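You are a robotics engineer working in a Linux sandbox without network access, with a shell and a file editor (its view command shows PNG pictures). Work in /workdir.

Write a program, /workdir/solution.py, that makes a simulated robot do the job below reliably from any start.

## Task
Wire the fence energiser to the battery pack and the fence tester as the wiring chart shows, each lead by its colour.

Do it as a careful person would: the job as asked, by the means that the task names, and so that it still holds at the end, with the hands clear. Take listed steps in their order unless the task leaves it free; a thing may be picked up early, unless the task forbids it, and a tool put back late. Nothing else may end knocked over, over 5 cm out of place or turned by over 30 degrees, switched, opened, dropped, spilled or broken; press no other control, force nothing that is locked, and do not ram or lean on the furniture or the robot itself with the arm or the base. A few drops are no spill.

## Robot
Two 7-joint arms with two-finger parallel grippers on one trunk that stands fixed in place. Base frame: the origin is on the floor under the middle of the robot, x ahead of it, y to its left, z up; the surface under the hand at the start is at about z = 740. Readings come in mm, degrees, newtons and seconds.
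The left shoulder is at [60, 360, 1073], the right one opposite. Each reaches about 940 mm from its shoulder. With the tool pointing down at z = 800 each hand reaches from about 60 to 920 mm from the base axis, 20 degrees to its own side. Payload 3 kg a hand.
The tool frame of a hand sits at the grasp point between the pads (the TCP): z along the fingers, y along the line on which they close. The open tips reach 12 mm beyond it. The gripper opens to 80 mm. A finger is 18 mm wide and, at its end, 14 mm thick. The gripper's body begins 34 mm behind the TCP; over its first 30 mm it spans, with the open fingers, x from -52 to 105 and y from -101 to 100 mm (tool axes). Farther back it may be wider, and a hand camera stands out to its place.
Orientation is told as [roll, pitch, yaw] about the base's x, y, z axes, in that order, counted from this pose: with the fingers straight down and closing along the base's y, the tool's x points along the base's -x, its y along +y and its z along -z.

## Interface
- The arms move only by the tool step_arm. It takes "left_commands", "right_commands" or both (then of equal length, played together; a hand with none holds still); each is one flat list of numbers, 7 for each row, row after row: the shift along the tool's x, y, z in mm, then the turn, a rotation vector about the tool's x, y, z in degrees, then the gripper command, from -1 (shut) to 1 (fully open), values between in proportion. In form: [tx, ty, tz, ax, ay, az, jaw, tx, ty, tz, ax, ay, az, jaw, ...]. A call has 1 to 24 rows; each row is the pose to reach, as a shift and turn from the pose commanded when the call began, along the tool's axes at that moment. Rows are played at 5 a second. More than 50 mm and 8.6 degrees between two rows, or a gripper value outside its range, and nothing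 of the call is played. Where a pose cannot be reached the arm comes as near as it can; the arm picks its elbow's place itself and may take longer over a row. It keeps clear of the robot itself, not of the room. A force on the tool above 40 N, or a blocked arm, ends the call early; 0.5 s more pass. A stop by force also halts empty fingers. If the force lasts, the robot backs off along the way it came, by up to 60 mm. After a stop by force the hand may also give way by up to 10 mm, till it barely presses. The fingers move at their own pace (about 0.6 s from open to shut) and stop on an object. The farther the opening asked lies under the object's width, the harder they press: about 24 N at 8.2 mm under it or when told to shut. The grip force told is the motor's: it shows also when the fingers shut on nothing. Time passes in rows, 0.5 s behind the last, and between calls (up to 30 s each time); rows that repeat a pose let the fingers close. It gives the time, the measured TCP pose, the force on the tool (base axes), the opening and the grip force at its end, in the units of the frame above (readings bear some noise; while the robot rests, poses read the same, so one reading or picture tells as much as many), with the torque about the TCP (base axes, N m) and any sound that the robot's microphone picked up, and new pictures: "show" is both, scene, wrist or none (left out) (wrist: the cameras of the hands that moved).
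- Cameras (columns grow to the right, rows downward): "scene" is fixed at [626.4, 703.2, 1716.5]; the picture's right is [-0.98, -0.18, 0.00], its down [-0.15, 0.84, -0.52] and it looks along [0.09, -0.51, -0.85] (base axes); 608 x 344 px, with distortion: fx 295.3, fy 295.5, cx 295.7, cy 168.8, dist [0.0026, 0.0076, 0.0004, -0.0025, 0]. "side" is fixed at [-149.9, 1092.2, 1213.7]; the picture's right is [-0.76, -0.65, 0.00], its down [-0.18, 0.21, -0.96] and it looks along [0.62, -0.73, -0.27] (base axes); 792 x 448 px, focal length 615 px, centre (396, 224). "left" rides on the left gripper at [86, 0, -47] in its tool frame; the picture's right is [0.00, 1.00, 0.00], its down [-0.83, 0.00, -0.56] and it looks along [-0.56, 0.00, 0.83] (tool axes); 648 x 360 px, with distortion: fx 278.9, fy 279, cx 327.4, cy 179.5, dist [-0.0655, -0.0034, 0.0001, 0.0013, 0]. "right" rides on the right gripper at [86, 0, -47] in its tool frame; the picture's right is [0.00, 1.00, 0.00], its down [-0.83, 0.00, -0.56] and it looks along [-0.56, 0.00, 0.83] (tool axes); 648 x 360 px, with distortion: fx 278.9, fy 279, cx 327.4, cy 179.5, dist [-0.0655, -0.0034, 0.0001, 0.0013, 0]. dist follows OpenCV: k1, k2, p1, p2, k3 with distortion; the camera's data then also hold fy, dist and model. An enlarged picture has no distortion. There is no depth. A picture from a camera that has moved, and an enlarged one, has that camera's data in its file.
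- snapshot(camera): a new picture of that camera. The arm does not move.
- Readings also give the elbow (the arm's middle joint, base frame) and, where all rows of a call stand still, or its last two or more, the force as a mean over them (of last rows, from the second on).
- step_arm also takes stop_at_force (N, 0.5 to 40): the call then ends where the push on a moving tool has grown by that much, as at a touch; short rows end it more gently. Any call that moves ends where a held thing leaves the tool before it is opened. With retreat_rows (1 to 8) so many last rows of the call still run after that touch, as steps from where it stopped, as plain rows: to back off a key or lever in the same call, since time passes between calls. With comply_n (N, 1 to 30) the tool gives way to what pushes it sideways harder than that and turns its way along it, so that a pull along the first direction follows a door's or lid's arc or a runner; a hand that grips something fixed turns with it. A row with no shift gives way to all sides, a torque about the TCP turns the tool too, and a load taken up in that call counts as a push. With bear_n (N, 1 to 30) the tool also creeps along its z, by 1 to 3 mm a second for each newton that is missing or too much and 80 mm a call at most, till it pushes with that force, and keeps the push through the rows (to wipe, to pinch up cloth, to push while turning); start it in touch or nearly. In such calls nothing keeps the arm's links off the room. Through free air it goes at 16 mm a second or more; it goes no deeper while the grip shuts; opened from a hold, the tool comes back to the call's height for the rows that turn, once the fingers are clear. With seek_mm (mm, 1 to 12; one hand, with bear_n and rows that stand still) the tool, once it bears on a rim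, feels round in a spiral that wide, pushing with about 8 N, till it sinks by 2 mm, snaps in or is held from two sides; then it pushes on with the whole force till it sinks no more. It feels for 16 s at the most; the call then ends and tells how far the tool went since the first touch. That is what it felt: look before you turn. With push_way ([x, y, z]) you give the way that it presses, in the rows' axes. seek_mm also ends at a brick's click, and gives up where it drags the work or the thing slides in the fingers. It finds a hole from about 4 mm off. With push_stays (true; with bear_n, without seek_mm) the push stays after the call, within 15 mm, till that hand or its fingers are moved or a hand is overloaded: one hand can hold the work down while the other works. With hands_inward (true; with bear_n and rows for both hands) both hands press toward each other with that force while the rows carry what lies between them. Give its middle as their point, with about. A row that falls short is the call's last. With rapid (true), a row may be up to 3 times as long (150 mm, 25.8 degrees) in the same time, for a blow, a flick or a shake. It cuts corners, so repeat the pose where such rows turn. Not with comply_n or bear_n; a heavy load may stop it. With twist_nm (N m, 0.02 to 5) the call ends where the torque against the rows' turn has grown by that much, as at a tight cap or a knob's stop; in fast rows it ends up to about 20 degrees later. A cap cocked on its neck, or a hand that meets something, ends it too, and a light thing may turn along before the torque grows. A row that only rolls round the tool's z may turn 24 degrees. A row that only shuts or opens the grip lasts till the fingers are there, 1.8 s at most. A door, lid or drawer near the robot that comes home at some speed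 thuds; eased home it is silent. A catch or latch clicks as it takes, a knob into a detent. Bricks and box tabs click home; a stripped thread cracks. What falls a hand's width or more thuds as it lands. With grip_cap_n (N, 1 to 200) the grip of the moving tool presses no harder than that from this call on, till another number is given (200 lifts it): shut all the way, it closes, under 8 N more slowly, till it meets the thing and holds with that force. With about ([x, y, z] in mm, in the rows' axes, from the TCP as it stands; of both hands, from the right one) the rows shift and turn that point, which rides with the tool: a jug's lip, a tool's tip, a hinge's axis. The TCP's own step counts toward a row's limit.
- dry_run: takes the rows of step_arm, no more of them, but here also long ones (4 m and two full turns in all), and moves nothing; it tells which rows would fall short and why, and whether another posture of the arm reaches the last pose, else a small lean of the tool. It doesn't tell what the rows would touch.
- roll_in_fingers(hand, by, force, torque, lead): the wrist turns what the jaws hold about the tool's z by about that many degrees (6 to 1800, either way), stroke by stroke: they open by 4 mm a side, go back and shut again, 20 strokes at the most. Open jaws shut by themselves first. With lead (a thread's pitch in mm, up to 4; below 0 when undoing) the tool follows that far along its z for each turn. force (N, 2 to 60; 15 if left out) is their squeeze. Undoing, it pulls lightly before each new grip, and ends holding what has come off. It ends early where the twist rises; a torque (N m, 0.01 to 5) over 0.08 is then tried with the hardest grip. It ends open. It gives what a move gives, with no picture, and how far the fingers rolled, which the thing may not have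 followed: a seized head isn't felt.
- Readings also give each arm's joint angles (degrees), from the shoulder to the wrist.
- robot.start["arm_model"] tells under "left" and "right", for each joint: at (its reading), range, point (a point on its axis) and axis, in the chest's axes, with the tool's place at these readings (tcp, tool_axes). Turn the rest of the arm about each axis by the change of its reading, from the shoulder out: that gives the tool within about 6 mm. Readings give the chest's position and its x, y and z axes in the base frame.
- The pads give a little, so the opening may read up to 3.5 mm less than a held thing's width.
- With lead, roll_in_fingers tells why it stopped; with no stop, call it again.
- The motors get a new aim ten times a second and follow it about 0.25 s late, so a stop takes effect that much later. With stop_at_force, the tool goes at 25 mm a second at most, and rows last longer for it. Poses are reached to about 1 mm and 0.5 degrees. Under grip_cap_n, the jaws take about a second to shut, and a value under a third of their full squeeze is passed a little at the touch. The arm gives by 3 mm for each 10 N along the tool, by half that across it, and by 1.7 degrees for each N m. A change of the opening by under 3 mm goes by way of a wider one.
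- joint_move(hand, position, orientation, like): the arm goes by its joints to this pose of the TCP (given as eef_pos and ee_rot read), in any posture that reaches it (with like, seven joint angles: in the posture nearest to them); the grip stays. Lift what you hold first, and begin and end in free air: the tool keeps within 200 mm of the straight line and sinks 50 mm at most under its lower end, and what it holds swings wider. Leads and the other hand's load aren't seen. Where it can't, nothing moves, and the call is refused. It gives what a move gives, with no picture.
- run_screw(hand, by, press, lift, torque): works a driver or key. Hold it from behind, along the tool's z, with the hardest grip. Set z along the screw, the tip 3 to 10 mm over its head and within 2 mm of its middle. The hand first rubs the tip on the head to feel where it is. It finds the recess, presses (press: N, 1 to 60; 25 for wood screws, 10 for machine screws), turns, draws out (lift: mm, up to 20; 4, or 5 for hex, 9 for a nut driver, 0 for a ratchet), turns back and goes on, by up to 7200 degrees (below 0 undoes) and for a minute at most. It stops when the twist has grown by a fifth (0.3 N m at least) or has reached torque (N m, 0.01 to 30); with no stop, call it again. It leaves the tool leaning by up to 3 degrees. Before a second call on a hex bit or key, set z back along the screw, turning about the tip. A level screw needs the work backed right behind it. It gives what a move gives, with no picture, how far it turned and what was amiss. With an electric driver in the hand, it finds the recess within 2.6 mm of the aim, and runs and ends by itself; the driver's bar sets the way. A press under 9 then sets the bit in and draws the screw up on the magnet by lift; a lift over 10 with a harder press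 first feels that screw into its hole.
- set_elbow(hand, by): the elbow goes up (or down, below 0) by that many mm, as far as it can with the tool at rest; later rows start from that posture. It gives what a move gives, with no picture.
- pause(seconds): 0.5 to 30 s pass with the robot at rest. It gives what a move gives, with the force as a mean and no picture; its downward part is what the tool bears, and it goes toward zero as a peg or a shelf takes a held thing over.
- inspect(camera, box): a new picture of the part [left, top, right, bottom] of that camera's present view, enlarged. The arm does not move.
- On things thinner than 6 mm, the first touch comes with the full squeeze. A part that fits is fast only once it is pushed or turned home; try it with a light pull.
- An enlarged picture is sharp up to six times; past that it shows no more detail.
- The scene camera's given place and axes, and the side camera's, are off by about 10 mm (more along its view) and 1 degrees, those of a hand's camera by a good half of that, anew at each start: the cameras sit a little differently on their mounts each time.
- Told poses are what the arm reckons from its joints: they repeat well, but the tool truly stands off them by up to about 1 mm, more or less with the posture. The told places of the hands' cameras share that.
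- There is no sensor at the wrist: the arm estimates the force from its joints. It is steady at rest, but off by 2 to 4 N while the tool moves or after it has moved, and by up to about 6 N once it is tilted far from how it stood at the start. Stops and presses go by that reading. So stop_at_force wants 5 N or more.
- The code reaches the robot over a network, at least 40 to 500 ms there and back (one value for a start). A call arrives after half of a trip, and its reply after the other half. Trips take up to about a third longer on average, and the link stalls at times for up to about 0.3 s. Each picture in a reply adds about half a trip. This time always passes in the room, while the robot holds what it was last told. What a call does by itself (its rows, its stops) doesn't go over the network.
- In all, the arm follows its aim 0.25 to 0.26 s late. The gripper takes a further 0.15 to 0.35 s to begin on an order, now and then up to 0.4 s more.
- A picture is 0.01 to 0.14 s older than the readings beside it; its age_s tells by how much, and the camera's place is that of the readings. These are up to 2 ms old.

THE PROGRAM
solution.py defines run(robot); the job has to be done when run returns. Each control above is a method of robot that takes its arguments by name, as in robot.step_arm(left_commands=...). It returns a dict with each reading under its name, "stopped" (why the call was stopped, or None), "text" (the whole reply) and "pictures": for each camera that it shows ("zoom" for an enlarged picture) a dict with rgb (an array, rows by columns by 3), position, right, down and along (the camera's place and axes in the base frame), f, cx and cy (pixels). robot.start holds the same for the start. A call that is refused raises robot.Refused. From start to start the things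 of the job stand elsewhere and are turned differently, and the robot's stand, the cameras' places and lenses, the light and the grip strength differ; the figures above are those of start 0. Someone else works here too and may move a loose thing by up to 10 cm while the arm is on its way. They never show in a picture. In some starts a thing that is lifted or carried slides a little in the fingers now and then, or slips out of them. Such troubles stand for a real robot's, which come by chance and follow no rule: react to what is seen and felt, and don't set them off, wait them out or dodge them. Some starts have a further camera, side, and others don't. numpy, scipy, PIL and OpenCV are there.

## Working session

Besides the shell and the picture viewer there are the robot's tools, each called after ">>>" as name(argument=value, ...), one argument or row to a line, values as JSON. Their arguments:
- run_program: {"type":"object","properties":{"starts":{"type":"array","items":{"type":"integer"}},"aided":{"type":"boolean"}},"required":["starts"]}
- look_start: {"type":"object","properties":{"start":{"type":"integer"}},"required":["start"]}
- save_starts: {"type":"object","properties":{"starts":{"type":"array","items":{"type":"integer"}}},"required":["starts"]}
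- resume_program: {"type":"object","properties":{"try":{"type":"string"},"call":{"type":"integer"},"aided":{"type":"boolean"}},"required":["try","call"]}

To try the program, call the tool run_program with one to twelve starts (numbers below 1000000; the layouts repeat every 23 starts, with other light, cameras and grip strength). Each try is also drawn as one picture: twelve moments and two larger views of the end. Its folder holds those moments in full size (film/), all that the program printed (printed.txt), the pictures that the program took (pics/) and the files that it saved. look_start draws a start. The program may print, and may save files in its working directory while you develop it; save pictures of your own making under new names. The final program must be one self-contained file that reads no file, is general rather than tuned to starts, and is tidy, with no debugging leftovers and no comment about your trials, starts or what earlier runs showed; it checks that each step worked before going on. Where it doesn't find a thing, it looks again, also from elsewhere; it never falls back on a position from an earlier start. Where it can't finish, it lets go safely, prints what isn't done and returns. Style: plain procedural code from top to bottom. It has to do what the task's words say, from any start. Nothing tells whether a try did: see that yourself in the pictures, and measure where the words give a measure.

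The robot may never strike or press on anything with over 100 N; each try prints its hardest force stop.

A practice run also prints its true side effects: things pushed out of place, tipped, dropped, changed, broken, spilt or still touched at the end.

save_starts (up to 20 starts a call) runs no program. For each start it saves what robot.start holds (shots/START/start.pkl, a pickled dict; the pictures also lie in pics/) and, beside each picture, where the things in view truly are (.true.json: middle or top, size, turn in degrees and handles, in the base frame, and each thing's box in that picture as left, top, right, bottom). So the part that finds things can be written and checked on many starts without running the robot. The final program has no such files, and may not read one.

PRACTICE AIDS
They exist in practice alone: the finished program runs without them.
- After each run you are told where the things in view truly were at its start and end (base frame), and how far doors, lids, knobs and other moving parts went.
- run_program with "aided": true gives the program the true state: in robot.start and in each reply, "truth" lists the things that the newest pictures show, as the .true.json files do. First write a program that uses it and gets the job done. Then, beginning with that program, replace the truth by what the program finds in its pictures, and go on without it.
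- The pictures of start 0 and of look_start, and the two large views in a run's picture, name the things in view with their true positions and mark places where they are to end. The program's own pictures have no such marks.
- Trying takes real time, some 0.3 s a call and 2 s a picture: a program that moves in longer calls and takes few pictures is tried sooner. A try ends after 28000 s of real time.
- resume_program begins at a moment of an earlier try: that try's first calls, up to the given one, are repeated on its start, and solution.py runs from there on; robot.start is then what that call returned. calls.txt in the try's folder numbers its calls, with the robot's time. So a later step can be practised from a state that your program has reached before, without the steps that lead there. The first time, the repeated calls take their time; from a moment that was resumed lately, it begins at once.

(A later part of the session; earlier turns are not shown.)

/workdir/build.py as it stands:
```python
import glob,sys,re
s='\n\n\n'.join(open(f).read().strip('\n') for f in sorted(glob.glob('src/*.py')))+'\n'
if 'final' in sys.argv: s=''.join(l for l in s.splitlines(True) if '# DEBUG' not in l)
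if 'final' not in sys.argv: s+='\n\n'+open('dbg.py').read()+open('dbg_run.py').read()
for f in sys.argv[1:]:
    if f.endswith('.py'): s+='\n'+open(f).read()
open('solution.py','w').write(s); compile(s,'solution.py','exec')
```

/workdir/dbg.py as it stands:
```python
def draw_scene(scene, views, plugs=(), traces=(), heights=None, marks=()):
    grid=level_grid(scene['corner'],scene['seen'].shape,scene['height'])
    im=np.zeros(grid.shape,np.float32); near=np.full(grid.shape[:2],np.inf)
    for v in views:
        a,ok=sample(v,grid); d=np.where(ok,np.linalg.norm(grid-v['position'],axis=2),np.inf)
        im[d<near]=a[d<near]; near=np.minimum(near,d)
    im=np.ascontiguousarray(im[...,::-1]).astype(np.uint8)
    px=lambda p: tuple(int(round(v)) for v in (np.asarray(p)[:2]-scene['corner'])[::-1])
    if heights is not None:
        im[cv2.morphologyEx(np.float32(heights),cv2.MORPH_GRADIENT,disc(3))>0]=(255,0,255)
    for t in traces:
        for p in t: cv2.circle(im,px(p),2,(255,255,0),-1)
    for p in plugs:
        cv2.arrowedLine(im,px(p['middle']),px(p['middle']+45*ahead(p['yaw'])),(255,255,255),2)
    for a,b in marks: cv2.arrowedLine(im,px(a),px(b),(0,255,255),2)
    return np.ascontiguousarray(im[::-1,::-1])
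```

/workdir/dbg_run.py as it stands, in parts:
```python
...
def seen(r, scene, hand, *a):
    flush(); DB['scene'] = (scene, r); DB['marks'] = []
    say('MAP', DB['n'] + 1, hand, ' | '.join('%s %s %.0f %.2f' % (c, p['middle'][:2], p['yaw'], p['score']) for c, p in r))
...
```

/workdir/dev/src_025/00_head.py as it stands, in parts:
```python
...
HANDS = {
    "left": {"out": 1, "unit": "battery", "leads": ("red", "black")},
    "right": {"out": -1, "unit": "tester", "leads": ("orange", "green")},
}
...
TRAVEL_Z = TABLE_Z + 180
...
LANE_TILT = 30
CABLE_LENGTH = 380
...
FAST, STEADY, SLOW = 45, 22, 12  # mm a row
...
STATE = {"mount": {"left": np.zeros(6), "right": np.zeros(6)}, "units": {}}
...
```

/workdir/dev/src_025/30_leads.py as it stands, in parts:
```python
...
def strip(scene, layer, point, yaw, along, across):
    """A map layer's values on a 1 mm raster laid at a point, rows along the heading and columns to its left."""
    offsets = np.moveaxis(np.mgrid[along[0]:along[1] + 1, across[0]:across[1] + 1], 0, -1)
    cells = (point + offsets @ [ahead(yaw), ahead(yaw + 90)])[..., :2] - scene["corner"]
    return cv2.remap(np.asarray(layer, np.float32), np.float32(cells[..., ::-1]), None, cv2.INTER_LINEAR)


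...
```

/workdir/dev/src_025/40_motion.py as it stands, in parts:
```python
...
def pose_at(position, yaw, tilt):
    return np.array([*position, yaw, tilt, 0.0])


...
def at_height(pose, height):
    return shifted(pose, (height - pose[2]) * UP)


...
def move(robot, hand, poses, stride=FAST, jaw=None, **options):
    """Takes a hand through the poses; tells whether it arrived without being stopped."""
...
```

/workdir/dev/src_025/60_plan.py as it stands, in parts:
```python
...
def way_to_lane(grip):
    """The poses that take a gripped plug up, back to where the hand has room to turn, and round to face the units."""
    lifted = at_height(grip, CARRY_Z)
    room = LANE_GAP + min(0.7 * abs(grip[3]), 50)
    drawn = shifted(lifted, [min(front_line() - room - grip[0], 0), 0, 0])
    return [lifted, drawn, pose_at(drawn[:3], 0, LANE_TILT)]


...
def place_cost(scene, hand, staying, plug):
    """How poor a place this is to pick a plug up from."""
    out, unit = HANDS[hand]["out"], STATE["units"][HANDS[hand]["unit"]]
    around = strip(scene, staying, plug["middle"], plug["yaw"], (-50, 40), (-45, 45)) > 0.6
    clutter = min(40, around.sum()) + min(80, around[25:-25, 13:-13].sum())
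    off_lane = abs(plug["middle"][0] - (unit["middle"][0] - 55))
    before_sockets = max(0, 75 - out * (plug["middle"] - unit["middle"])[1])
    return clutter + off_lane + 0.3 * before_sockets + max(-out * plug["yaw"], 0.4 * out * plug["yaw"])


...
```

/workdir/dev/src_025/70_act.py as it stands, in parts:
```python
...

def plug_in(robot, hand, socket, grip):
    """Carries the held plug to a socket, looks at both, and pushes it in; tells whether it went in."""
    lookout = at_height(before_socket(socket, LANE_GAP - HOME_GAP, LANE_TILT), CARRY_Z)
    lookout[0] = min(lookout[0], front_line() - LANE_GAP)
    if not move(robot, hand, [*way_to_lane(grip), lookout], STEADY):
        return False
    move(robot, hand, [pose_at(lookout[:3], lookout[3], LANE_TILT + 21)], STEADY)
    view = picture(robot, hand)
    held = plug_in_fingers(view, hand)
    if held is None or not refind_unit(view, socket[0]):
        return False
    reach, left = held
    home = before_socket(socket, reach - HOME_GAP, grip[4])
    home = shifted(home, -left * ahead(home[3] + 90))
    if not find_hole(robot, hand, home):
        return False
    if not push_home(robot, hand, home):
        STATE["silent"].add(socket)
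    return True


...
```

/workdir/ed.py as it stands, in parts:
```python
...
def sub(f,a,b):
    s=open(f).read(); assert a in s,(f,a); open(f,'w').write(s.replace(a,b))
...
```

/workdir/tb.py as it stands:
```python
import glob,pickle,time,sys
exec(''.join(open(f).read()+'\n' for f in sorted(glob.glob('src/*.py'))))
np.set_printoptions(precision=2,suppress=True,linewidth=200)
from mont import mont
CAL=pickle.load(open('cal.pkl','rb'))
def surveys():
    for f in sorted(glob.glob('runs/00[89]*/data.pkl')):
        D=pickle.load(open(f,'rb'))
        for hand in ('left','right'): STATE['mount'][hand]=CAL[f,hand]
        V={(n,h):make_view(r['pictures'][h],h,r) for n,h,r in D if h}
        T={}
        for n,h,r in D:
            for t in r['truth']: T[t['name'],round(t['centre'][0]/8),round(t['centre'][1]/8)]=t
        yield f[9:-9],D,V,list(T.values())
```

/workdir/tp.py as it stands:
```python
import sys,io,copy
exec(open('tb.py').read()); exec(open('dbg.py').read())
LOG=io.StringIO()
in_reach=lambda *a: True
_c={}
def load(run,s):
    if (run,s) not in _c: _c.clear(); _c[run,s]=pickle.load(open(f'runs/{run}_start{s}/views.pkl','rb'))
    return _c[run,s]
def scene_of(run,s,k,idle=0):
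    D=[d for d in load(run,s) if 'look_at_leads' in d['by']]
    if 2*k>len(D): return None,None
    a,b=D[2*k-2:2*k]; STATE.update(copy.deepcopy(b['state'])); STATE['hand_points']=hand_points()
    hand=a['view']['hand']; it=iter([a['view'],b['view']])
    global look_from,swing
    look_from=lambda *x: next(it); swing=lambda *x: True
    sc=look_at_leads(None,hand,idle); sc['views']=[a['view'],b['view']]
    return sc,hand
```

View /workdir/v/a.png

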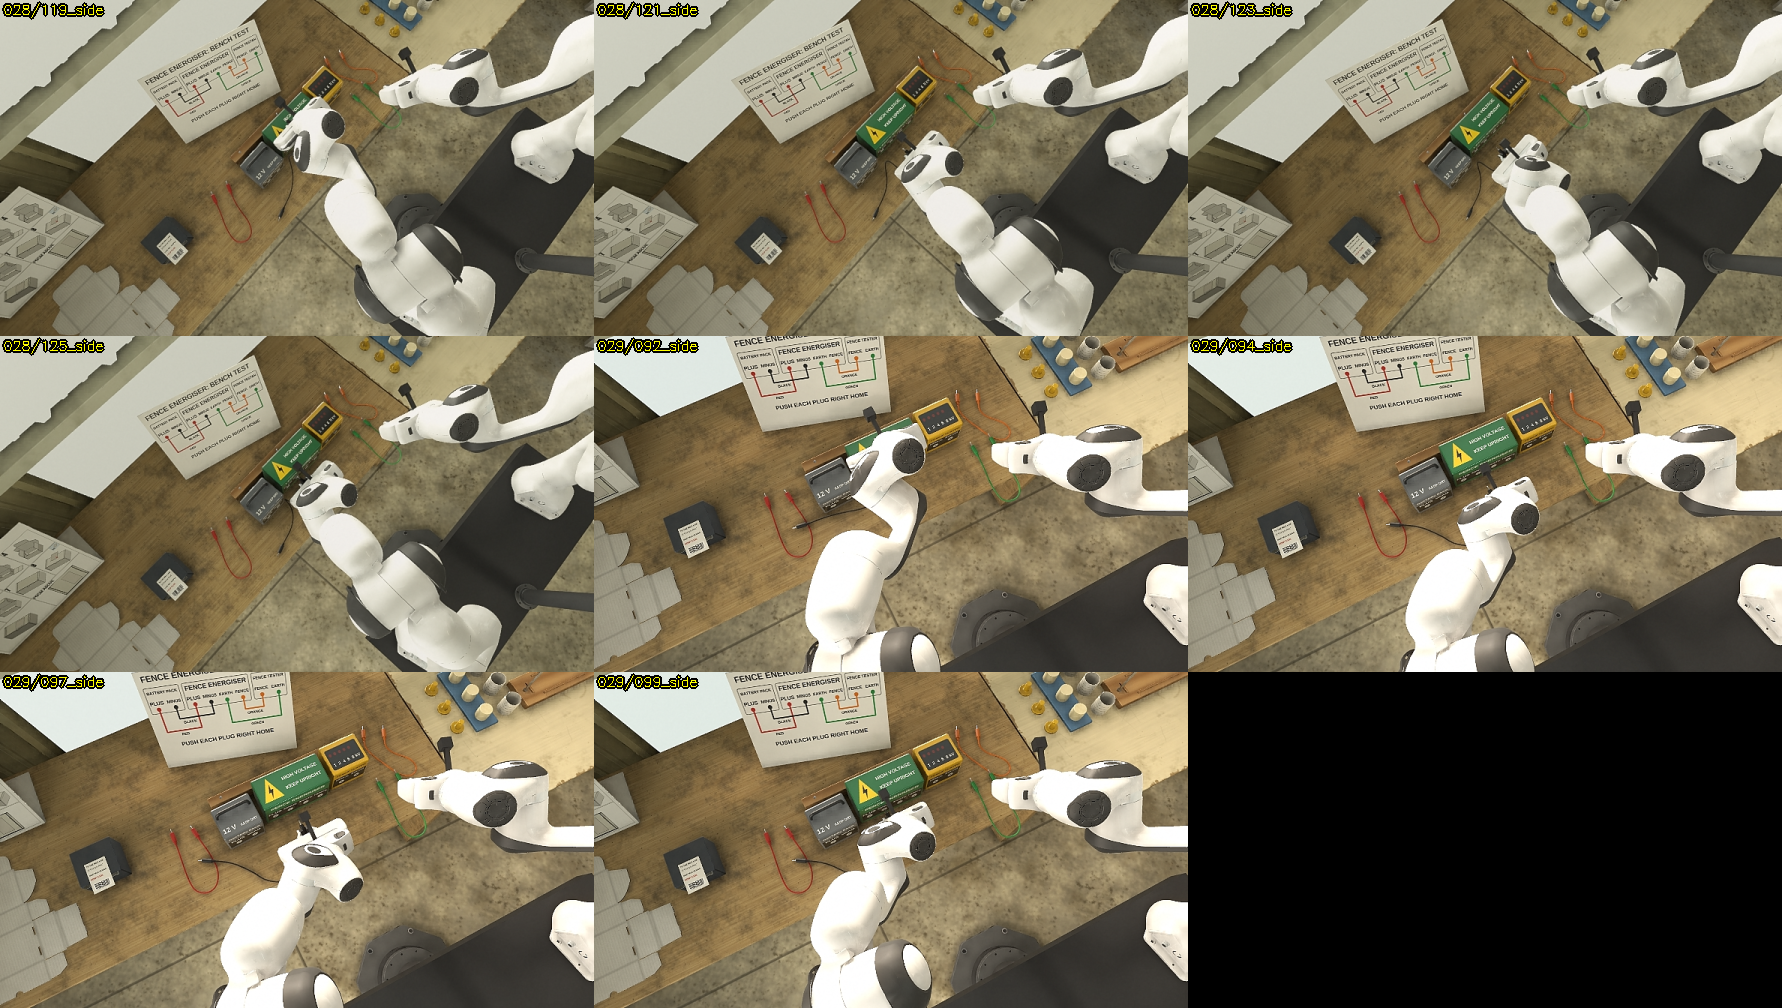

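```bash
cd /workdir && ls runs/*/log.txt | cut -c6-8 | uniq -c; sed -n 1,48p runs/024_start520/log.txt | cut -c1-230
```

```text
      6 010
      6 011
     12 012
     11 013
      8 014
     12 015
      6 016
     12 017
      1 018
     12 019
      8 020
     10 021
      9 024
   0.0   unit energiser [729.8 200.8] -0.4 0.84
   0.0   unit energiser [729.  210.9] 0.4 0.71
   0.0   unit energiser [729.8 200.8] -0.4 0.84
   0.0   unit energiser [729.  210.9] 0.4 0.71
   0.0   unit energiser [729.8 200.8] -0.4 0.84
   0.0   unit energiser [729.  210.9] 0.4 0.71
      #1 l [664.8, 581.4, 940.4] [0.1, 10.0, -90.0] F [-1.7, -2.1, -0.1] w 80.0 q [-65, 37, 55, 104, -47, 58, -79]   
      #2 l [664.8, 581.2, 940.2] [0.1, 10.0, -89.9] F [-2.3, 0.2, 0.1] w 80.0 q [-65, 37, 55, 104, -47, 58, -79]   
      #4 l [769.4, 520.8, 954.4] [0.0, 32.3, -160.0] F [-1.4, 0.1, 0.5] w 80.0 q [-61, 45, 56, 102, -76, 33, -124]   
      #6 l [594.7, 320.5, 849.7] [0.2, 55.0, -180.0] F [-0.1, -0.1, -2.0] w 80.0 q [-69, 45, 64, 139, -159, 39, -55]   
      #8 l [579.4, 491.0, 990.1] [0.1, 35.1, -160.1] F [-0.3, 0.0, -2.8] w 80.0 q [-68, -3, 50, 148, -24, -2, -152]   
  31.2 calib left True [-1.9  3.8  6.3  0.1  0.1  0.1]
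  31.2   unit energiser [733.5 200.1] -0.8 0.87
  31.2   unit battery [710.7 380.2] 1.5 0.85
      #10 r [664.8, -178.7, 940.4] [0.2, 10.0, 89.9] F [-0.6, -1.4, 0.7] w 80.0 q [-6, 27, 28, 103, -25, 58, -55]   
      #11 r [664.8, -179.1, 940.3] [0.2, 10.0, 89.8] F [-1.2, -0.7, -0.5] w 80.0 q [-6, 27, 28, 103, -25, 58, -55]   
      #13 r [769.4, -119.2, 955.0] [0.2, 32.0, 160.1] F [-0.7, -1.0, -0.3] w 80.0 q [0, 36, 26, 93, -59, 41, -99]   
      #15 r [594.3, 81.4, 850.5] [-0.1, 54.9, -180.0] F [0.2, -0.3, 0.7] w 80.0 q [24, 38, 21, 107, -109, 44, -48]   
      #17 r [579.9, -89.5, 990.5] [-0.1, 35.0, 160.1] F [-0.3, -0.1, -0.2] w 80.0 q [6, 6, 24, 128, -57, 35, -83]   
  52.5 calib right True [ 2.  -0.9 10.5  0.1 -0.5  0.4]
  52.5   unit energiser [733.9 202.1] -0.4 0.88
  52.5   unit tester [744.8  21.7] 0.0 0.94
  52.5 bearings True [744.8 201.4 740. ] 555.7984939831634
      #19 l [594.0, 321.0, 849.9] [0.2, 55.2, -179.9] F [-2.1, 2.2, -3.0] w 80.0 q [-71, 48, 66, 140, -159, 41, -59]   
  60.6   unit energiser [733.5 200. ] -0.8 0.87
  60.6   unit battery [710.7 380.2] 1.5 0.85
      #21 l [594.7, 491.9, 990.0] [0.0, 35.1, -160.2] F [-2.0, 0.3, -2.0] w 80.0 q [-103, 14, 82, 139, -74, 11, -115]   
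      #23 l [595.1, 491.2, 989.4] [-0.3, 34.8, -160.0] F [-1.5, 0.9, -1.4] w 80.0 q [-43, 0, 23, 143, -43, 0, -136]   
      #24 l [785.2, 521.1, 954.8] [-0.1, 32.0, -159.8] F [-0.9, -2.3, -1.8] w 80.0 q [-35, 33, 23, 101, -45, 19, -139]   
  73.7   buried black 4.0
  73.7   buried black 4.0
  73.7 MAP 1 left red [858.1 499.9] -16 0.87 | red [875.8 565.9] -14 0.86 | black [784.5 570.9] -12 0.81 | black [798.9 637.1] -11 0.79
predicted 68 {'middle': array([665.5, 506.9, 745.5]), 'yaw': 23.063287966388515}
  73.7 TUG red [679.8 565.4 752.3 103.7   0. ] -> [485.8 445.4 768.3 103.7   0. ]
      #27 l [680.0, 565.4, 889.8] [-0.1, 0.1, -76.3] F [0.2, -1.0, 0.3] w 36.2 q [-33, 31, 17, 103, -12, 47, -86]   
      #28 l [679.8, 564.9, 796.9] [-0.1, 0.1, -76.4] F [-1.0, -1.5, -0.6] w 36.2 q [-31, 41, 14, 102, -15, 38, -84]   
      #30 l [678.6, 564.9, 752.2] [-0.1, 0.1, -76.4] F [-2.5, 0.8, 0.4] w 24.3 q [-30, 46, 12, 100, -16, 34, -84]   
      #31 l [678.7, 565.0, 752.3] [-0.1, 0.1, -76.4] F [-1.7, -0.1, 0.1] w 2.9 q [-30, 46, 12, 100, -16, 34, -84]   
      #32 l [485.5, 445.5, 768.9] [-0.1, 0.1, -76.4] F [-1.9, -0.4, 0.0] w 2.9 q [-27, 22, 11, 146, -21, 12, -71]   
      #33 l [485.7, 445.7, 768.9] [-0.1, 0.1, -76.4] F [-2.0, 1.6, -0.8] w 2.9 q [-27, 22, 11, 146, -21, 12, -71]   
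      #34 l [485.7, 445.5, 757.0] [-0.1, 0.1, -76.4] F [-2.1, 0.0, 0.2] w 2.9 q [-25, 24, 9, 146, -22, 10, -70]   
      #35 l [485.7, 445.5, 757.1] [-0.1, 0.1, -76.4] F [-1.9, 0.1, 0.0] w 24.0 q [-25, 24, 9, 146, -22, 10, -70]   
      #36 l [485.4, 445.2, 802.2] [-0.1, 0.1, -76.4] F [-1.4, -0.4, 1.7] w 24.0 q [-31, 16, 16, 148, -16, 16, -75]   
      #37 l [594.3, 322.0, 850.4] [0.3, 55.2, -179.9] F [-3.5, 0.4, -2.5] w 80.0 q [-50, 27, 50, 138, -164, 33, -32]   
 116.6   unit energiser [733.5 200.1] -0.8 0.88
 116.6   unit battery [710.3 380.2] 1.5 0.86
      #39 l [594.8, 492.3, 990.3] [0.3, 35.0, -159.7] F [-1.6, 0.6, -2.9] w 80.0 q [-51, 0, 31, 144, -41, 0, -138]   
      #41 l [594.9, 492.1, 990.2] [0.3, 35.0, -159.8] F [-1.1, -0.5, -2.7] w 80.0 q [-51, 0, 31, 144, -41, 0, -138]   
```

```bash
cd /workdir && grep -E "MAP|PICK|CONN|TUG|plug_in" runs/024_start520/log.txt | cut -c1-200 | head -14
```

```text
  73.7 MAP 1 left red [858.1 499.9] -16 0.87 | red [875.8 565.9] -14 0.86 | black [784.5 570.9] -12 0.81 | black [798.9 637.1] -11 0.79
  73.7 TUG red [679.8 565.4 752.3 103.7   0. ] -> [485.8 445.4 768.3 103.7   0. ]
 128.8 MAP 2 left red [658.6 462.1] 24 0.85 | red [662.3 571.7] 32 0.81 | black [768.3 562.2] 4 0.81 | black [797.3 637. ] -4 0.79
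 128.8 PICK red [652.2 459.2 755.9  24.   35. ] skew 0.0
 190.5 MAP 3 left red [659.8 570.4] 54 0.83 | black [770.5 561.3] 10 0.83 | black [796.  636.4] -2 0.77
 190.5 TUG red [659.8 570.4 757.9  84.  -15. ] -> [683.8 490.4 773.9  84.  -15. ]
 236.9 MAP 4 left red [689.  491.1] 56 0.77 | black [792.9 545.8] 39 0.81 | black [783.7 625.6] 36 0.86
 236.9 TUG red [607.2 409.4 752.3  30.5   0. ] -> [557.8 329.4 768.3  30.5   0. ]
 281.0 MAP 5 left red [636.5 416.9] 54 0.79 | black [752.6 482.8] 43 0.85 | black [737.4 578. ] 44 0.84
 281.0 TUG red [636.5 416.9 758.9  39.   43. ] -> [665.8 356.9 774.9  39.   43. ]
 322.9 MAP 6 left red [665.6 355.9] 27 0.77 | black [746.3 482.1] 43 0.87 | black [697.8 524.3] 60 0.82
 322.9 PICK red [659.4 352.7 755.9  27.   43. ] skew 0.0
 475.6 MAP 7 left red [666.6 360.9] 16 0.80 | black [721.4 460.2] 43 0.69 | black [674.9 496.1] 44 0.80
 475.6 PICK red [659.9 358.9 755.9  16.   43. ] skew 0.0
```

```bash
cd /workdir && cat > t27.py <<'EOF'
import glob,re
rows=[]
for f in sorted(glob.glob('runs/01[5-9]_*/log.txt')+glob.glob('runs/02[0-9]_*/log.txt')+glob.glob('runs/03[0-9]_*/log.txt')):
    name=f.split('/')[1]; s=int(name.split('start')[1]); seen=set(); pend=None; last=None
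    for l in open(f):
        m=re.search(r'bearings True \[(.*?)\] (\S+)',l)
        if m: b=[float(x) for x in m[1].split()]; edge=float(m[2])
        if ' MAP ' in l:
            last=[(c,[float(x) for x in p.split()],int(y)) for c,p,y in re.findall(r'(red|black|green|orange) \[(.*?)\] (-?\d+)',l)]
            if pend:
                t=[(p,y) for c,p,y in last if c==pend[0]]
                rows.append((round(pend[1]),name,s%23,pend[0],pend[2],(round(t[0][0][0]-edge),t[0][1]) if t else None)); pend=None
        m=re.search(r'PICK (\w+) \[(.*?)\]',l)
        if m and m[1] not in seen:
            seen.add(m[1]); g=[float(x) for x in m[2].split()]
            sy=b[1]+dict(red=75,black=26,green=-26,orange=-75)[m[1]]
            o=[(round(p[0]-edge),round(abs(p[1]-sy))) for c,p,y in last if c==m[1] and abs(p[0]-g[0])+abs(p[1]-g[1])>15]
            pend=(m[1],abs(g[1]-sy),o)
rows.sort(reverse=True); print(len(rows))
import numpy as np
print(np.percentile([r[0] for r in rows],[10,50,75,90,95]))
for r in rows[:42]: print(r)
print()
for r in rows[42:]:
    if r[-1] is None or r[-1][0]<50: print(r)
EOF
python t27.py
```

```text
276
[184.5  249.5  314.25 374.5  392.75]
(495, '015_start236', 6, 'black', [(112, 398)], (85, 76))
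(485, '019_start305', 6, 'black', [(118, 388)], (94, 72))
(480, '024_start512', 6, 'black', [(109, 401)], (89, 71))
(474, '015_start230', 0, 'orange', [(137, 531)], (51, -89))
(443, '024_start518', 12, 'black', [(109, 351)], (59, 76))
(430, '015_start242', 12, 'black', [(114, 355)], (77, 69))
(425, '024_start513', 7, 'black', [], (114, 44))
(422, '017_start292', 16, 'black', [(120, 492)], (88, 54))
(420, '019_start320', 21, 'black', [(135, 476)], (58, 39))
(409, '015_start245', 15, 'black', [(190, 469)], (107, 43))
(406, '019_start314', 15, 'black', [(192, 466)], (115, 44))
(404, '019_start318', 19, 'black', [(136, 472)], (92, 62))
(398, '017_start277', 1, 'black', [(152, 466)], (95, 50))
(398, '015_start232', 2, 'black', [(307, 466)], (110, 37))
(391, '015_start240', 10, 'black', [], (151, 44))
(389, '015_start243', 13, 'black', [(274, 456)], (107, 43))
(387, '024_start508', 2, 'black', [(126, 463)], (83, 69))
(387, '021_start408', 17, 'black', [(171, 453)], (103, 45))
(387, '021_start362', 17, 'black', [(170, 452)], (107, 62))
(387, '017_start293', 17, 'black', [(172, 453)], (110, 62))
(386, '021_start385', 17, 'black', [(169, 452)], (105, 46))
(386, '020_start339', 17, 'green', [(105, 456)], (174, 60))
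(386, '020_start339', 17, 'black', [(170, 451)], (108, 50))
(386, '016_start270', 17, 'black', [(170, 452)], (108, 61))
(383, '019_start312', 13, 'black', [(137, 465)], (79, 58))
(378, '020_start335', 13, 'black', [(166, 444)], (92, 45))
(377, '020_start330', 8, 'black', [(99, 453)], (75, 60))
(375, '017_start278', 2, 'black', [(112, 452)], (70, 52))
(374, '017_start296', 20, 'black', [(152, 456)], (78, 51))
(373, '021_start345', 0, 'black', [(159, 422)], (112, 64))
(373, '015_start230', 0, 'black', [(159, 422)], (113, 64))
(372, '024_start529', 0, 'black', [(160, 422)], (113, 64))
(372, '019_start304', 5, 'black', [(204, 438)], (126, 61))
(371, '021_start368', 0, 'black', [(159, 421)], (112, 64))
(371, '020_start322', 0, 'black', [(160, 420)], (103, 45))
(370, '024_start506', 0, 'black', [(160, 420)], (113, 66))
(370, '017_start276', 0, 'black', [(159, 420)], (104, 45))
(369, '015_start235', 5, 'black', [(203, 435)], (117, 41))
(368, '017_start284', 8, 'black', [(102, 442)], (78, 71))
(368, '015_start231', 1, 'black', [(297, 422)], (143, -79))
(366, '016_start261', 8, 'black', [(338, 432)], (136, 44))
(364, '019_start302', 3, 'black', [(151, 424)], (99, 45))

(356, '020_start334', 12, 'black', [(127, 445)], (41, 83))
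(309, '021_start352', 7, 'black', [(128, 182)], None)
(307, '024_start536', 7, 'black', [(130, 185)], None)
(265, '020_start326', 4, 'orange', [(74, 488)], (37, -75))
(264, '017_start280', 4, 'orange', [(75, 488)], (38, -76))
(262, '020_start334', 12, 'orange', [(116, 345)], None)
(198, '017_start292', 16, 'green', [(100, 300)], (47, -70))
```

```bash
cd /workdir && cat > t28.py <<'EOF'
import glob,re
D={}
for f in sorted(glob.glob('runs/01[5-9]_*/log.txt')+glob.glob('runs/02[0-9]_*/log.txt')):
    s=int(f.split('/')[1].split('start')[1]); U={}
    for l in open(f):
        m=re.search(r'unit (\w+) \[(.*?)\] (\S+)',l)
        if m: U[m[1]]=(float(m[2].split()[0]),float(m[3]))
        m=re.search(r'bearings True \[(.*?)\] (\S+)',l)
        if m: D[s%23]={k:(round(v[0]-float(m[2])),v[1]) for k,v in U.items()}; break
for k in sorted(D): print(k,min(v[0] for v in D[k].values())-65,D[k])
EOF
python t28.py
```

```text
0 123 {'energiser': (188, 0.0), 'battery': (189, -0.4), 'tester': (189, 0.8)}
1 122 {'energiser': (189, 0.0), 'battery': (187, 0.0), 'tester': (189, 0.0)}
2 111 {'energiser': (190, 0.0), 'battery': (184, 3.4), 'tester': (176, 1.5)}
3 123 {'energiser': (189, 0.0), 'battery': (188, 0.0), 'tester': (189, 0.0)}
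4 105 {'energiser': (190, 0.0), 'battery': (170, 6.0), 'tester': (190, 0.4)}
5 122 {'energiser': (190, 0.0), 'battery': (187, -1.1), 'tester': (190, 0.4)}
6 109 {'energiser': (189, 0.0), 'battery': (174, -0.8), 'tester': (189, 0.4)}
7 105 {'energiser': (189, 0.0), 'battery': (183, 1.1), 'tester': (170, -4.5)}
8 106 {'energiser': (182, 1.9), 'battery': (171, 1.5), 'tester': (183, 0.4)}
9 124 {'energiser': (189, 0.0), 'battery': (189, 0.0), 'tester': (189, 0.4)}
10 120 {'energiser': (188, 0.0), 'battery': (185, 1.5), 'tester': (188, 0.4)}
11 124 {'energiser': (189, 0.0), 'battery': (189, 0.0), 'tester': (189, 0.4)}
12 106 {'energiser': (189, 0.0), 'battery': (189, 0.0), 'tester': (171, -4.5)}
13 104 {'energiser': (188, 0.0), 'battery': (188, -0.4), 'tester': (169, 0.4)}
14 88 {'energiser': (178, -0.7), 'battery': (153, 1.5), 'tester': (188, 0.4)}
15 123 {'energiser': (188, 0.0), 'battery': (190, 0.0), 'tester': (189, 0.0)}
16 123 {'energiser': (189, 0.0), 'battery': (190, 0.0), 'tester': (188, 0.4)}
17 123 {'energiser': (188, 0.0), 'battery': (189, 0.0), 'tester': (189, 0.0)}
18 122 {'energiser': (188, 0.0), 'battery': (187, 0.0), 'tester': (188, 0.4)}
19 118 {'energiser': (189, 0.0), 'battery': (183, 0.4), 'tester': (188, 0.4)}
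20 102 {'energiser': (189, 0.0), 'battery': (188, 0.0), 'tester': (167, -1.9)}
21 109 {'energiser': (189, 0.0), 'battery': (174, -0.7), 'tester': (180, -2.6)}
22 101 {'energiser': (189, 0.0), 'battery': (175, 1.1), 'tester': (166, -2.2)}
```

```bash
cd /workdir && cat ed.py && cat > e17.py <<'EOF'
from ed import *
sub(P,'''    before_sockets = max(0, 75 - out * (plug["middle"] - unit["middle"])[1])
    return clutter + off_lane + 0.3 * before_sockets + max(-out * plug["yaw"], 0.4 * out * plug["yaw"])
''','''    outward = out * (plug["middle"] - unit["middle"])[1]
    before_sockets, far_out = max(0, 75 - outward), max(0, outward - 300)
    return clutter + off_lane + 0.3 * before_sockets + far_out + max(-out * plug["yaw"], 0.4 * out * plug["yaw"])
''')
sub(A,'''def plug_in(robot, hand, socket, grip):''','''def way_to_lookout(grip, lookout):
    """The poses that carry a gripped plug to the lane and along it.

    Where a long way runs near the table's edge, it goes high and farther ahead, lest the lead trail off the table.
    """
    way = way_to_lane(grip)
    if abs(grip[1] - lookout[1]) > CABLE_LENGTH and lookout[0] < STATE["edge"] + 100:
        way += [pose_at([STATE["edge"] + 150, y, TRAVEL_Z], 0, LANE_TILT) for y in (grip[1], lookout[1])]
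        way.append(at_height(lookout, TRAVEL_Z - 30))
    return [*way, lookout]


def plug_in(robot, hand, socket, grip):''')
sub(A,'move(robot, hand, [*way_to_lane(grip), lookout], STEADY)','move(robot, hand, way_to_lookout(grip, lookout), STEADY)')
EOF
python e17.py && python build.py && cat > t29.py <<'EOF'
exec(open('tp.py').read())
import glob
new_cost=place_cost
def old_cost(scene,hand,staying,plug):
    out,unit=HANDS[hand]["out"],STATE["units"][HANDS[hand]["unit"]]
    return new_cost(scene,hand,staying,plug)-max(0,out*(plug["middle"]-unit["middle"])[1]-300)
import re
n=0
for f in sorted(glob.glob('runs/019_*/log.txt')+glob.glob('runs/02[014]_*/log.txt')+glob.glob('runs/017_*/log.txt')):
    run,s=f.split('/')[1].split('_start'); k=0
    for l in open(f):
        m=re.search(r'bearings True \[(.*?)\] (\S+)',l)
        if m: by=float(m[1].split()[1])
        if ' MAP ' in l: k+=1; last=l
        m=re.match(r"predicted (\d+) .*array\(\[(.*?)\]\), 'yaw': (\S+)}",l)
        if m:
            n+=1
            y=float(m[2].split(',')[1])
            if abs(y-by)>480: print(run,s,int(s)%23,k,m[1],m[2],m[3][:5],round(abs(y-by)-180),'|',last.strip()[12:150])
print(n)
EOF
python t29.py
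```

```text
import re
def sub(f,a,b):
    s=open(f).read(); assert a in s,(f,a); open(f,'w').write(s.replace(a,b))
def func(f,name,new):
    s=open(f).read(); m=re.search(r'^def %s\(.*?(?=^def |\Z)'%name,s,re.S|re.M); assert m,name
    open(f,'w').write(s[:m.start()]+(new.strip('\n')+'\n\n\n' if new else '')+s[m.end():])
H,C,U,L,M,K,P,A=['src/'+n+'.py' for n in '00_head 10_camera 20_units 30_leads 40_motion 50_look 60_plan 70_act'.split()]
017 276 0 8 109  678.3, -552.2,  745.5 -35.1 472 | right orange [ 640.5 -351.9] 31 0.66 | orange [ 672.  -427.5] 27 0.76 | green [ 783.9 -232.3] 34 0.86 | green [ 805.4 -294. ] 30 0.86
017 276 0 9 119  698.9, -442.2,  745.5 1.058 362 | right orange [ 664.7 -454.1] 51 0.72 | orange [ 679.6 -512.1] 12 0.62 | green [ 715.6 -325.4] 68 0.87 | green [ 769. -355.] 70 0.87
019 305 6 2 102 684.5, 613.9, 745.5 42.55 333 | left black [678.1 433.9] -14 0.72 | black [676.4 508.3] -11 0.83 | red [869.7 404. ] 0 0.87 | red [837.  468.6] 3 0.86
020 322 0 13 115  683.4, -481.8,  745.5 -89.7 402 |  right orange [ 678.7 -361.8] -101 0.76 | orange [ 603.4 -287.9] -106 0.81 | green [ 816.  -244.9] 37 0.86 | green [ 840.1 -286.1] 39 0.86
024 512 6 2 101 674.5, 640.2, 745.5 43.72 359 | left black [674.8 442.6] -19 0.74 | black [673.1 516.8] -17 0.81 | red [864.7 406. ] -2 0.87 | red [835.2 470.8] -1 0.87
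247
```

```bash
cd /workdir && cat t9.py | head -30; python t9.py 024:512:2 019:305:2 017:276:8 020:322:13 2>&1 | cut -c1-200; grep -E "MAP|PICK|TUG|predicted" runs/024_start512/log.txt | cut -c1-170 | head -12
```

```text
exec(open('tp.py').read())
ims=[];L=[]
for a in sys.argv[1:]:
    run,s,ks=a.split(':')
    for k in ks.split(','):
        sc,hand=scene_of(run,int(s),int(k.split('/')[0]),int((k+'/0').split('/')[1])); STATE.setdefault('last_lead',None); STATE['missed']=[]
        t=time.time(); P=loose_plugs(sc,hand,0.6); marks=[]; extra=[]; msg='none'
        for c,p in P:
            g=plan_pick(None,sc,hand,c,p)
            if g is not None: marks=[(g[:3]-100*ahead(g[3]+90),g[:3]+100*ahead(g[3]+90))]; msg=f'pick {c} {g[3]-p["yaw"]:.0f} {g[4]}'; break
            ps=plan_shift(None,sc,hand,c,p)
            if ps is not None: marks=list(zip(ps[1:],ps[2:])); extra=[STATE['predicted']]; msg=f'tug {c} '+LOG.getvalue().split('predicted')[-1][:4]+' %.0f %.0f'%tuple(ps[0][3:5]); break
        print(a,k,msg,round(time.time()-t,1))
        ims.append(draw_scene(sc,sc['views'],[p for c,p in P]+extra,[],sc['heights'],marks)[60:,100:700]); L.append(f'{s}:{k} {msg}')
mont(ims,5,'v/a.png',0.55,L)
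024:512:2 2 tug black  126 -19 0 0.8
019:305:2 2 tug black  121 -14 0 0.9
017:276:8 8 tug orange  138 31 15 0.9
020:322:13 13 tug orange  105 6 43 1.6
  67.1 MAP 1 left black [772.2 424.8] 0 0.84 | black [773.  492.8] 0 0.86 | red [907.9 405.2] 14 0.87 | red [890.  471.1] 16 0.86
predicted 35 {'middle': array([670.5, 454.6, 745.5]), 'yaw': -9.170309449701733}
  67.1 TUG black [579.4 460.7 752.3  86.7   0. ] -> [485.9 520.7 768.3  86.7   0. ]
 112.2 MAP 2 left black [674.8 442.6] -19 0.74 | black [673.1 516.8] -17 0.81 | red [864.7 406. ] -2 0.87 | red [835.2 470.8] -1 0.87
predicted 101 {'middle': array([674.5, 640.2, 745.5]), 'yaw': 43.729006844692776}
 112.2 TUG black [639.7 454.5 752.3 -15.1   0. ] -> [647.9 614.5 768.3 -15.1   0. ]
 157.3 MAP 3 left black [684.  606.8] 2 0.79 | black [665.  528.5] -45 0.78 | red [865.1 405.9] -2 0.88 | red [835.  470.7] 0 0.86
 157.3 PICK black [677.  606.6 755.9   2.   35. ] skew 0.0
 216.5 MAP 4 left black [645.  430.9] 71 0.73 | red [864.6 406. ] -2 0.87 | red [834.9 470.8] -1 0.86
predicted 102 {'middle': array([627.2, 356.9, 745.5]), 'yaw': 84.22356915902043}
 216.5 TUG black [608.2 341.3 752.3  60.7   0. ] -> [611.9 261.3 768.3  60.7   0. ]
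 258.3 MAP 5 left black [644.3 352.1] 68 0.84 | red [864.7 405.9] -2 0.87 | red [835.3 470.7] -1 0.86
```

View /workdir/v/a.png

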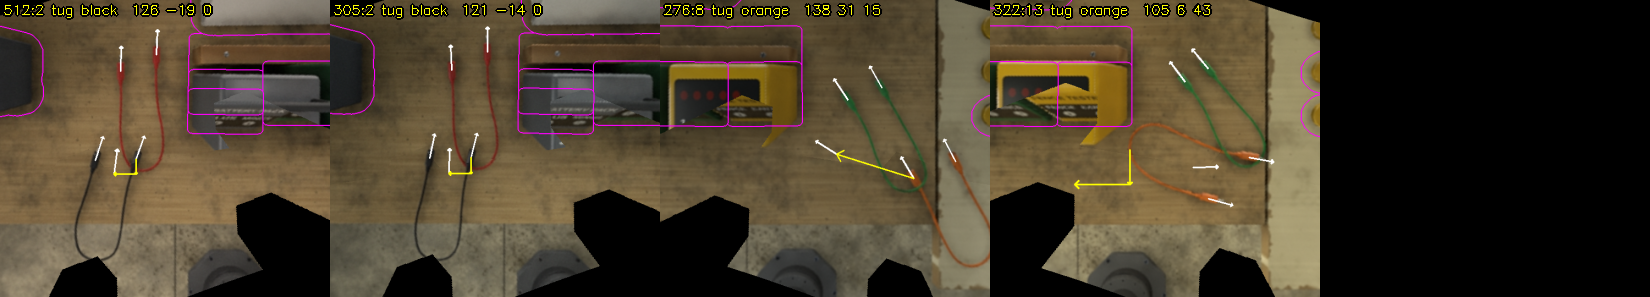

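```bash
cd /workdir && python build.py && grep -n "way_to_lookout\|far_out" solution.py
```

```text
826:    before_sockets, far_out = max(0, 75 - outward), max(0, outward - 300)
827:    return clutter + off_lane + 0.3 * before_sockets + far_out + max(-out * plug["yaw"], 0.4 * out * plug["yaw"])
1069:def way_to_lookout(grip, lookout):
1085:    if not move(robot, hand, way_to_lookout(grip, lookout), STEADY):
```

>>> run_program(
  starts=[635,658,681,704,627,650],
)

```text
start 635: the program ran to its end; ended at 712 s after 301 calls; force stops 0; side effects: none; picture: runs/030_start635/film.png
truly, at the start (base frame, mm): red lead middle [755.0, 563.0, 743.0]; red plug middle [878.0, 566.0, 746.0], turned -105.0 degrees; red plug middle [861.0, 500.0, 746.0], turned -105.0 degrees; black lead middle [677.0, 627.0, 744.0]; black plug middle [801.0, 637.0, 746.0], turned -101.0 degrees; black plug middle [787.0, 571.0, 746.0], turned -102.0 degrees; green lead middle [570.0, -98.0, 741.0]; green plug middle [690.0, -67.0, 746.0], turned -91.0 degrees; green plug middle [688.0, -135.0, 746.0], turned -91.0 degrees; orange lead middle [751.0, -149.0, 743.0]; orange plug middle [874.0, -110.0, 746.0], turned -114.0 degrees; orange plug middle [847.0, -172.0, 746.0], turned -114.0 degrees; battery pack middle [761.0, 382.0, 811.0], turned -88.0 degrees; fence tester middle [795.0, 20.0, 795.0], turned -90.0 degrees
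truly, at the end (base frame, mm): red lead middle [598.0, 327.0, 756.0]; red plug middle [698.0, 406.0, 779.0], turned -88.0 degrees; red plug middle [724.0, 275.0, 780.0], turned -90.0 degrees; black lead middle [599.0, 280.0, 756.0]; black plug middle [699.0, 354.0, 780.0], turned -88.0 degrees; black plug middle [725.0, 226.0, 780.0], turned -90.0 degrees; green lead middle [619.0, 84.0, 759.0]; green plug middle [725.0, 174.0, 780.0], turned -89.0 degrees; green plug middle [733.0, -6.0, 780.0], turned -90.0 degrees; orange lead middle [620.0, 57.0, 760.0]; orange plug middle [726.0, 125.0, 780.0], turned -90.0 degrees; orange plug middle [733.0, 46.0, 780.0], turned -90.0 degrees; battery pack middle [762.0, 382.0, 811.0], turned -88.0 degrees; label middle [788.0, 795.0, 815.0], turned -90.0 degrees; fence tester middle [796.0, 20.0, 795.0], turned -90.0 degrees; follower middle [755.0, -400.0, 760.0], turned -90.0 degrees

start 658: the program ran to its end; ended at 658 s after 281 calls; force stops 0; side effects: none; picture: runs/030_start658/film.png
truly, at the start (base frame, mm): red lead middle [755.0, 564.0, 743.0]; red plug middle [878.0, 566.0, 746.0], turned -105.0 degrees; red plug middle [861.0, 500.0, 746.0], turned -105.0 degrees; black lead middle [677.0, 627.0, 744.0]; black plug middle [801.0, 637.0, 746.0], turned -101.0 degrees; black plug middle [787.0, 571.0, 746.0], turned -102.0 degrees; green lead middle [570.0, -98.0, 741.0]; green plug middle [690.0, -67.0, 746.0], turned -91.0 degrees; green plug middle [688.0, -134.0, 746.0], turned -91.0 degrees; orange lead middle [751.0, -149.0, 743.0]; orange plug middle [874.0, -110.0, 746.0], turned -114.0 degrees; orange plug middle [847.0, -172.0, 746.0], turned -114.0 degrees;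 battery pack middle [761.0, 383.0, 811.0], turned -88.0 degrees; fence energiser middle [784.0, 201.0, 800.0], turned -91.0 degrees
truly, at the end (base frame, mm): red lead middle [602.0, 327.0, 757.0]; red plug middle [701.0, 406.0, 780.0], turned -88.0 degrees; red plug middle [729.0, 275.0, 780.0], turned -89.0 degrees; black lead middle [603.0, 281.0, 757.0]; black plug middle [702.0, 354.0, 780.0], turned -89.0 degrees; black plug middle [730.0, 226.0, 780.0], turned -89.0 degrees; green lead middle [622.0, 84.0, 759.0]; green plug middle [731.0, 174.0, 780.0], turned -89.0 degrees; green plug middle [733.0, -6.0, 780.0], turned -90.0 degrees; orange lead middle [622.0, 60.0, 760.0]; orange plug middle [732.0, 125.0, 780.0], turned -89.0 degrees; orange plug middle [733.0, 46.0, 780.0], turned -90.0 degrees; battery pack middle [764.0, 382.0, 811.0], turned -89.0 degrees; label middle [788.0, 795.0, 815.0], turned -90.0 degrees; fence tester middle [796.0, 20.0, 795.0], turned -90.0 degrees; follower middle [755.0, -400.0, 760.0], turned -90.0 degrees

start 681: the program ran to its end; ended at 735 s after 290 calls; force stops 0; side effects: none; picture: runs/030_start681/film.png
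truly, at the start (base frame, mm): red lead middle [755.0, 564.0, 743.0]; red plug middle [878.0, 566.0, 746.0], turned -105.0 degrees; red plug middle [861.0, 500.0, 746.0], turned -105.0 degrees; black lead middle [677.0, 627.0, 744.0]; black plug middle [801.0, 637.0, 746.0], turned -101.0 degrees; black plug middle [787.0, 571.0, 746.0], turned -102.0 degrees; green lead middle [570.0, -98.0, 741.0]; green plug middle [690.0, -67.0, 746.0], turned -91.0 degrees; green plug middle [688.0, -134.0, 746.0], turned -91.0 degrees; orange lead middle [751.0, -149.0, 743.0]; orange plug middle [874.0, -110.0, 746.0], turned -114.0 degrees; orange plug middle [847.0, -172.0, 746.0], turned -114.0 degrees
truly, at the end (base frame, mm): red lead middle [599.0, 328.0, 757.0]; red plug middle [698.0, 407.0, 780.0], turned -89.0 degrees; red plug middle [726.0, 277.0, 780.0], turned -91.0 degrees; black lead middle [599.0, 282.0, 756.0]; black plug middle [699.0, 355.0, 780.0], turned -88.0 degrees; black plug middle [725.0, 228.0, 780.0], turned -91.0 degrees; green lead middle [618.0, 87.0, 759.0]; green plug middle [724.0, 176.0, 780.0], turned -91.0 degrees; green plug middle [733.0, -6.0, 780.0], turned -90.0 degrees; orange lead middle [619.0, 59.0, 760.0]; orange plug middle [724.0, 127.0, 780.0], turned -91.0 degrees; orange plug middle [733.0, 46.0, 780.0], turned -90.0 degrees; battery pack middle [761.0, 383.0, 811.0], turned -88.0 degrees; label middle [788.0, 795.0, 815.0], turned -90.0 degrees; fence tester middle [796.0, 20.0, 795.0], turned -90.0 degrees; follower middle [755.0, -400.0, 760.0], turned -90.0 degrees

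start 704: the program ran to its end; ended at 729 s after 302 calls; force stops 0; side effects: none; picture: runs/030_start704/film.png
truly, at the start (base frame, mm): red lead middle [755.0, 563.0, 743.0]; red plug middle [878.0, 566.0, 746.0], turned -105.0 degrees; red plug middle [861.0, 500.0, 746.0], turned -105.0 degrees; black lead middle [677.0, 627.0, 744.0]; black plug middle [801.0, 637.0, 746.0], turned -101.0 degrees; black plug middle [787.0, 571.0, 746.0], turned -102.0 degrees; green lead middle [570.0, -98.0, 741.0]; green plug middle [690.0, -67.0, 746.0], turned -91.0 degrees; green plug middle [688.0, -135.0, 746.0], turned -91.0 degrees; orange lead middle [751.0, -149.0, 743.0]; orange plug middle [874.0, -110.0, 746.0], turned -114.0 degrees; orange plug middle [847.0, -172.0, 746.0], turned -114.0 degrees; fence tester middle [795.0, 20.0, 795.0], turned -90.0 degrees; battery pack middle [761.0, 382.0, 811.0], turned -88.0 degrees; fence energiser middle [785.0, 200.0, 800.0], turned -91.0 degrees
truly, at the end (base frame, mm): red lead middle [603.0, 327.0, 758.0]; red plug middle [701.0, 405.0, 780.0], turned -88.0 degrees; red plug middle [732.0, 277.0, 780.0], turned -90.0 degrees; black lead middle [604.0, 282.0, 757.0]; black plug middle [702.0, 354.0, 780.0], turned -88.0 degrees; black plug middle [732.0, 228.0, 780.0], turned -90.0 degrees; green lead middle [622.0, 86.0, 759.0]; green plug middle [733.0, 176.0, 780.0], turned -90.0 degrees; green plug middle [733.0, -6.0, 780.0], turned -90.0 degrees; orange lead middle [622.0, 61.0, 760.0]; orange plug middle [733.0, 127.0, 780.0], turned -90.0 degrees; orange plug middle [733.0, 46.0, 780.0], turned -90.0 degrees; battery pack middle [765.0, 381.0, 811.0], turned -88.0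 degrees; label middle [788.0, 795.0, 815.0], turned -90.0 degrees; fence tester middle [796.0, 20.0, 795.0], turned -90.0 degrees; follower middle [755.0, -400.0, 760.0], turned -90.0 degrees

start 627: the program ran to its end; ended at 720 s after 301 calls; force stops 0; side effects: none; picture: runs/030_start627/film.png
truly, at the start (base frame, mm): red lead middle [786.0, 407.0, 743.0]; red plug middle [892.0, 471.0, 746.0], turned -75.0 degrees; red plug middle [910.0, 406.0, 746.0], turned -75.0 degrees; black lead middle [656.0, 459.0, 743.0]; black plug middle [775.0, 492.0, 746.0], turned -90.0 degrees; black plug middle [775.0, 424.0, 747.0], turned -90.0 degrees; green lead middle [785.0, -210.0, 743.0]; green plug middle [908.0, -201.0, 746.0], turned -102.0 degrees; green plug middle [894.0, -268.0, 746.0], turned -102.0 degrees; orange lead middle [625.0, -345.0, 743.0]; orange plug middle [737.0, -293.0, 746.0], turned -81.0 degrees; orange plug middle [748.0, -360.0, 746.0], turned -81.0 degrees; battery pack middle [780.0, 281.0, 811.0], turned -91.0 degrees; fence energiser middle [795.0, 100.0, 800.0], turned -90.0 degrees; fence tester middle [795.0, -80.0, 795.0], turned -90.0 degrees
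truly, at the end (base frame, mm): red lead middle [611.0, 234.0, 759.0]; red plug middle [717.0, 307.0, 780.0], turned -90.0 degrees; red plug middle [733.0, 175.0, 780.0], turned -90.0 degrees; black lead middle [617.0, 190.0, 773.0]; black plug middle [733.0, 126.0, 780.0], turned -90.0 degrees; black plug middle [717.0, 255.0, 780.0], turned -89.0 degrees; green lead middle [622.0, -13.0, 759.0]; green plug middle [733.0, 74.0, 780.0], turned -90.0 degrees; green plug middle [733.0, -106.0, 780.0], turned -90.0 degrees; orange lead middle [616.0, -9.0, 760.0]; orange plug middle [733.0, 25.0, 780.0], turned -90.0 degrees; orange plug middle [733.0, -54.0, 780.0], turned -90.0 degrees; label middle [788.0, 695.0, 815.0], turned -90.0 degrees; battery pack middle [780.0, 281.0, 811.0], turned -91.0 degrees; fence tester middle [796.0, -80.0, 795.0], turned -90.0 degrees; follower middle [755.0, -500.0, 760.0], turned -90.0 degrees

start 650: the program ran to its end; ended at 733 s after 316 calls; force stops 0; side effects: none; picture: runs/030_start650/film.png
truly, at the start (base frame, mm): red lead middle [786.0, 407.0, 743.0]; red plug middle [892.0, 471.0, 746.0], turned -75.0 degrees; red plug middle [910.0, 406.0, 746.0], turned -75.0 degrees; black lead middle [656.0, 459.0, 743.0]; black plug middle [775.0, 492.0, 746.0], turned -90.0 degrees; black plug middle [775.0, 424.0, 747.0], turned -90.0 degrees; green lead middle [785.0, -210.0, 743.0]; green plug middle [908.0, -201.0, 746.0], turned -102.0 degrees; green plug middle [894.0, -268.0, 746.0], turned -102.0 degrees; orange lead middle [625.0, -345.0, 743.0]; orange plug middle [737.0, -293.0, 746.0], turned -81.0 degrees; orange plug middle [748.0, -360.0, 746.0], turned -81.0 degrees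; battery pack middle [780.0, 281.0, 811.0], turned -91.0 degrees; fence tester middle [795.0, -80.0, 795.0], turned -90.0 degrees; fence energiser middle [795.0, 100.0, 800.0], turned -90.0 degrees
truly, at the end (base frame, mm): red lead middle [611.0, 230.0, 759.0]; red plug middle [717.0, 306.0, 780.0], turned -90.0 degrees; red plug middle [733.0, 175.0, 780.0], turned -90.0 degrees; black lead middle [611.0, 184.0, 758.0]; black plug middle [717.0, 255.0, 780.0], turned -90.0 degrees; black plug middle [733.0, 126.0, 780.0], turned -90.0 degrees; green lead middle [622.0, -14.0, 759.0]; green plug middle [733.0, 73.0, 780.0], turned -90.0 degrees; green plug middle [733.0, -106.0, 780.0], turned -90.0 degrees; orange lead middle [617.0, -8.0, 760.0]; orange plug middle [733.0, 25.0, 780.0], turned -90.0 degrees; orange plug middle [733.0, -54.0, 780.0], turned -90.0 degrees; battery pack middle [780.0, 280.0, 811.0], turned -90.0 degrees; label middle [788.0, 695.0, 815.0], turned -90.0 degrees; fence tester middle [796.0, -80.0, 795.0], turned -90.0 degrees; follower middle [755.0, -500.0, 760.0], turned -90.0 degrees
```

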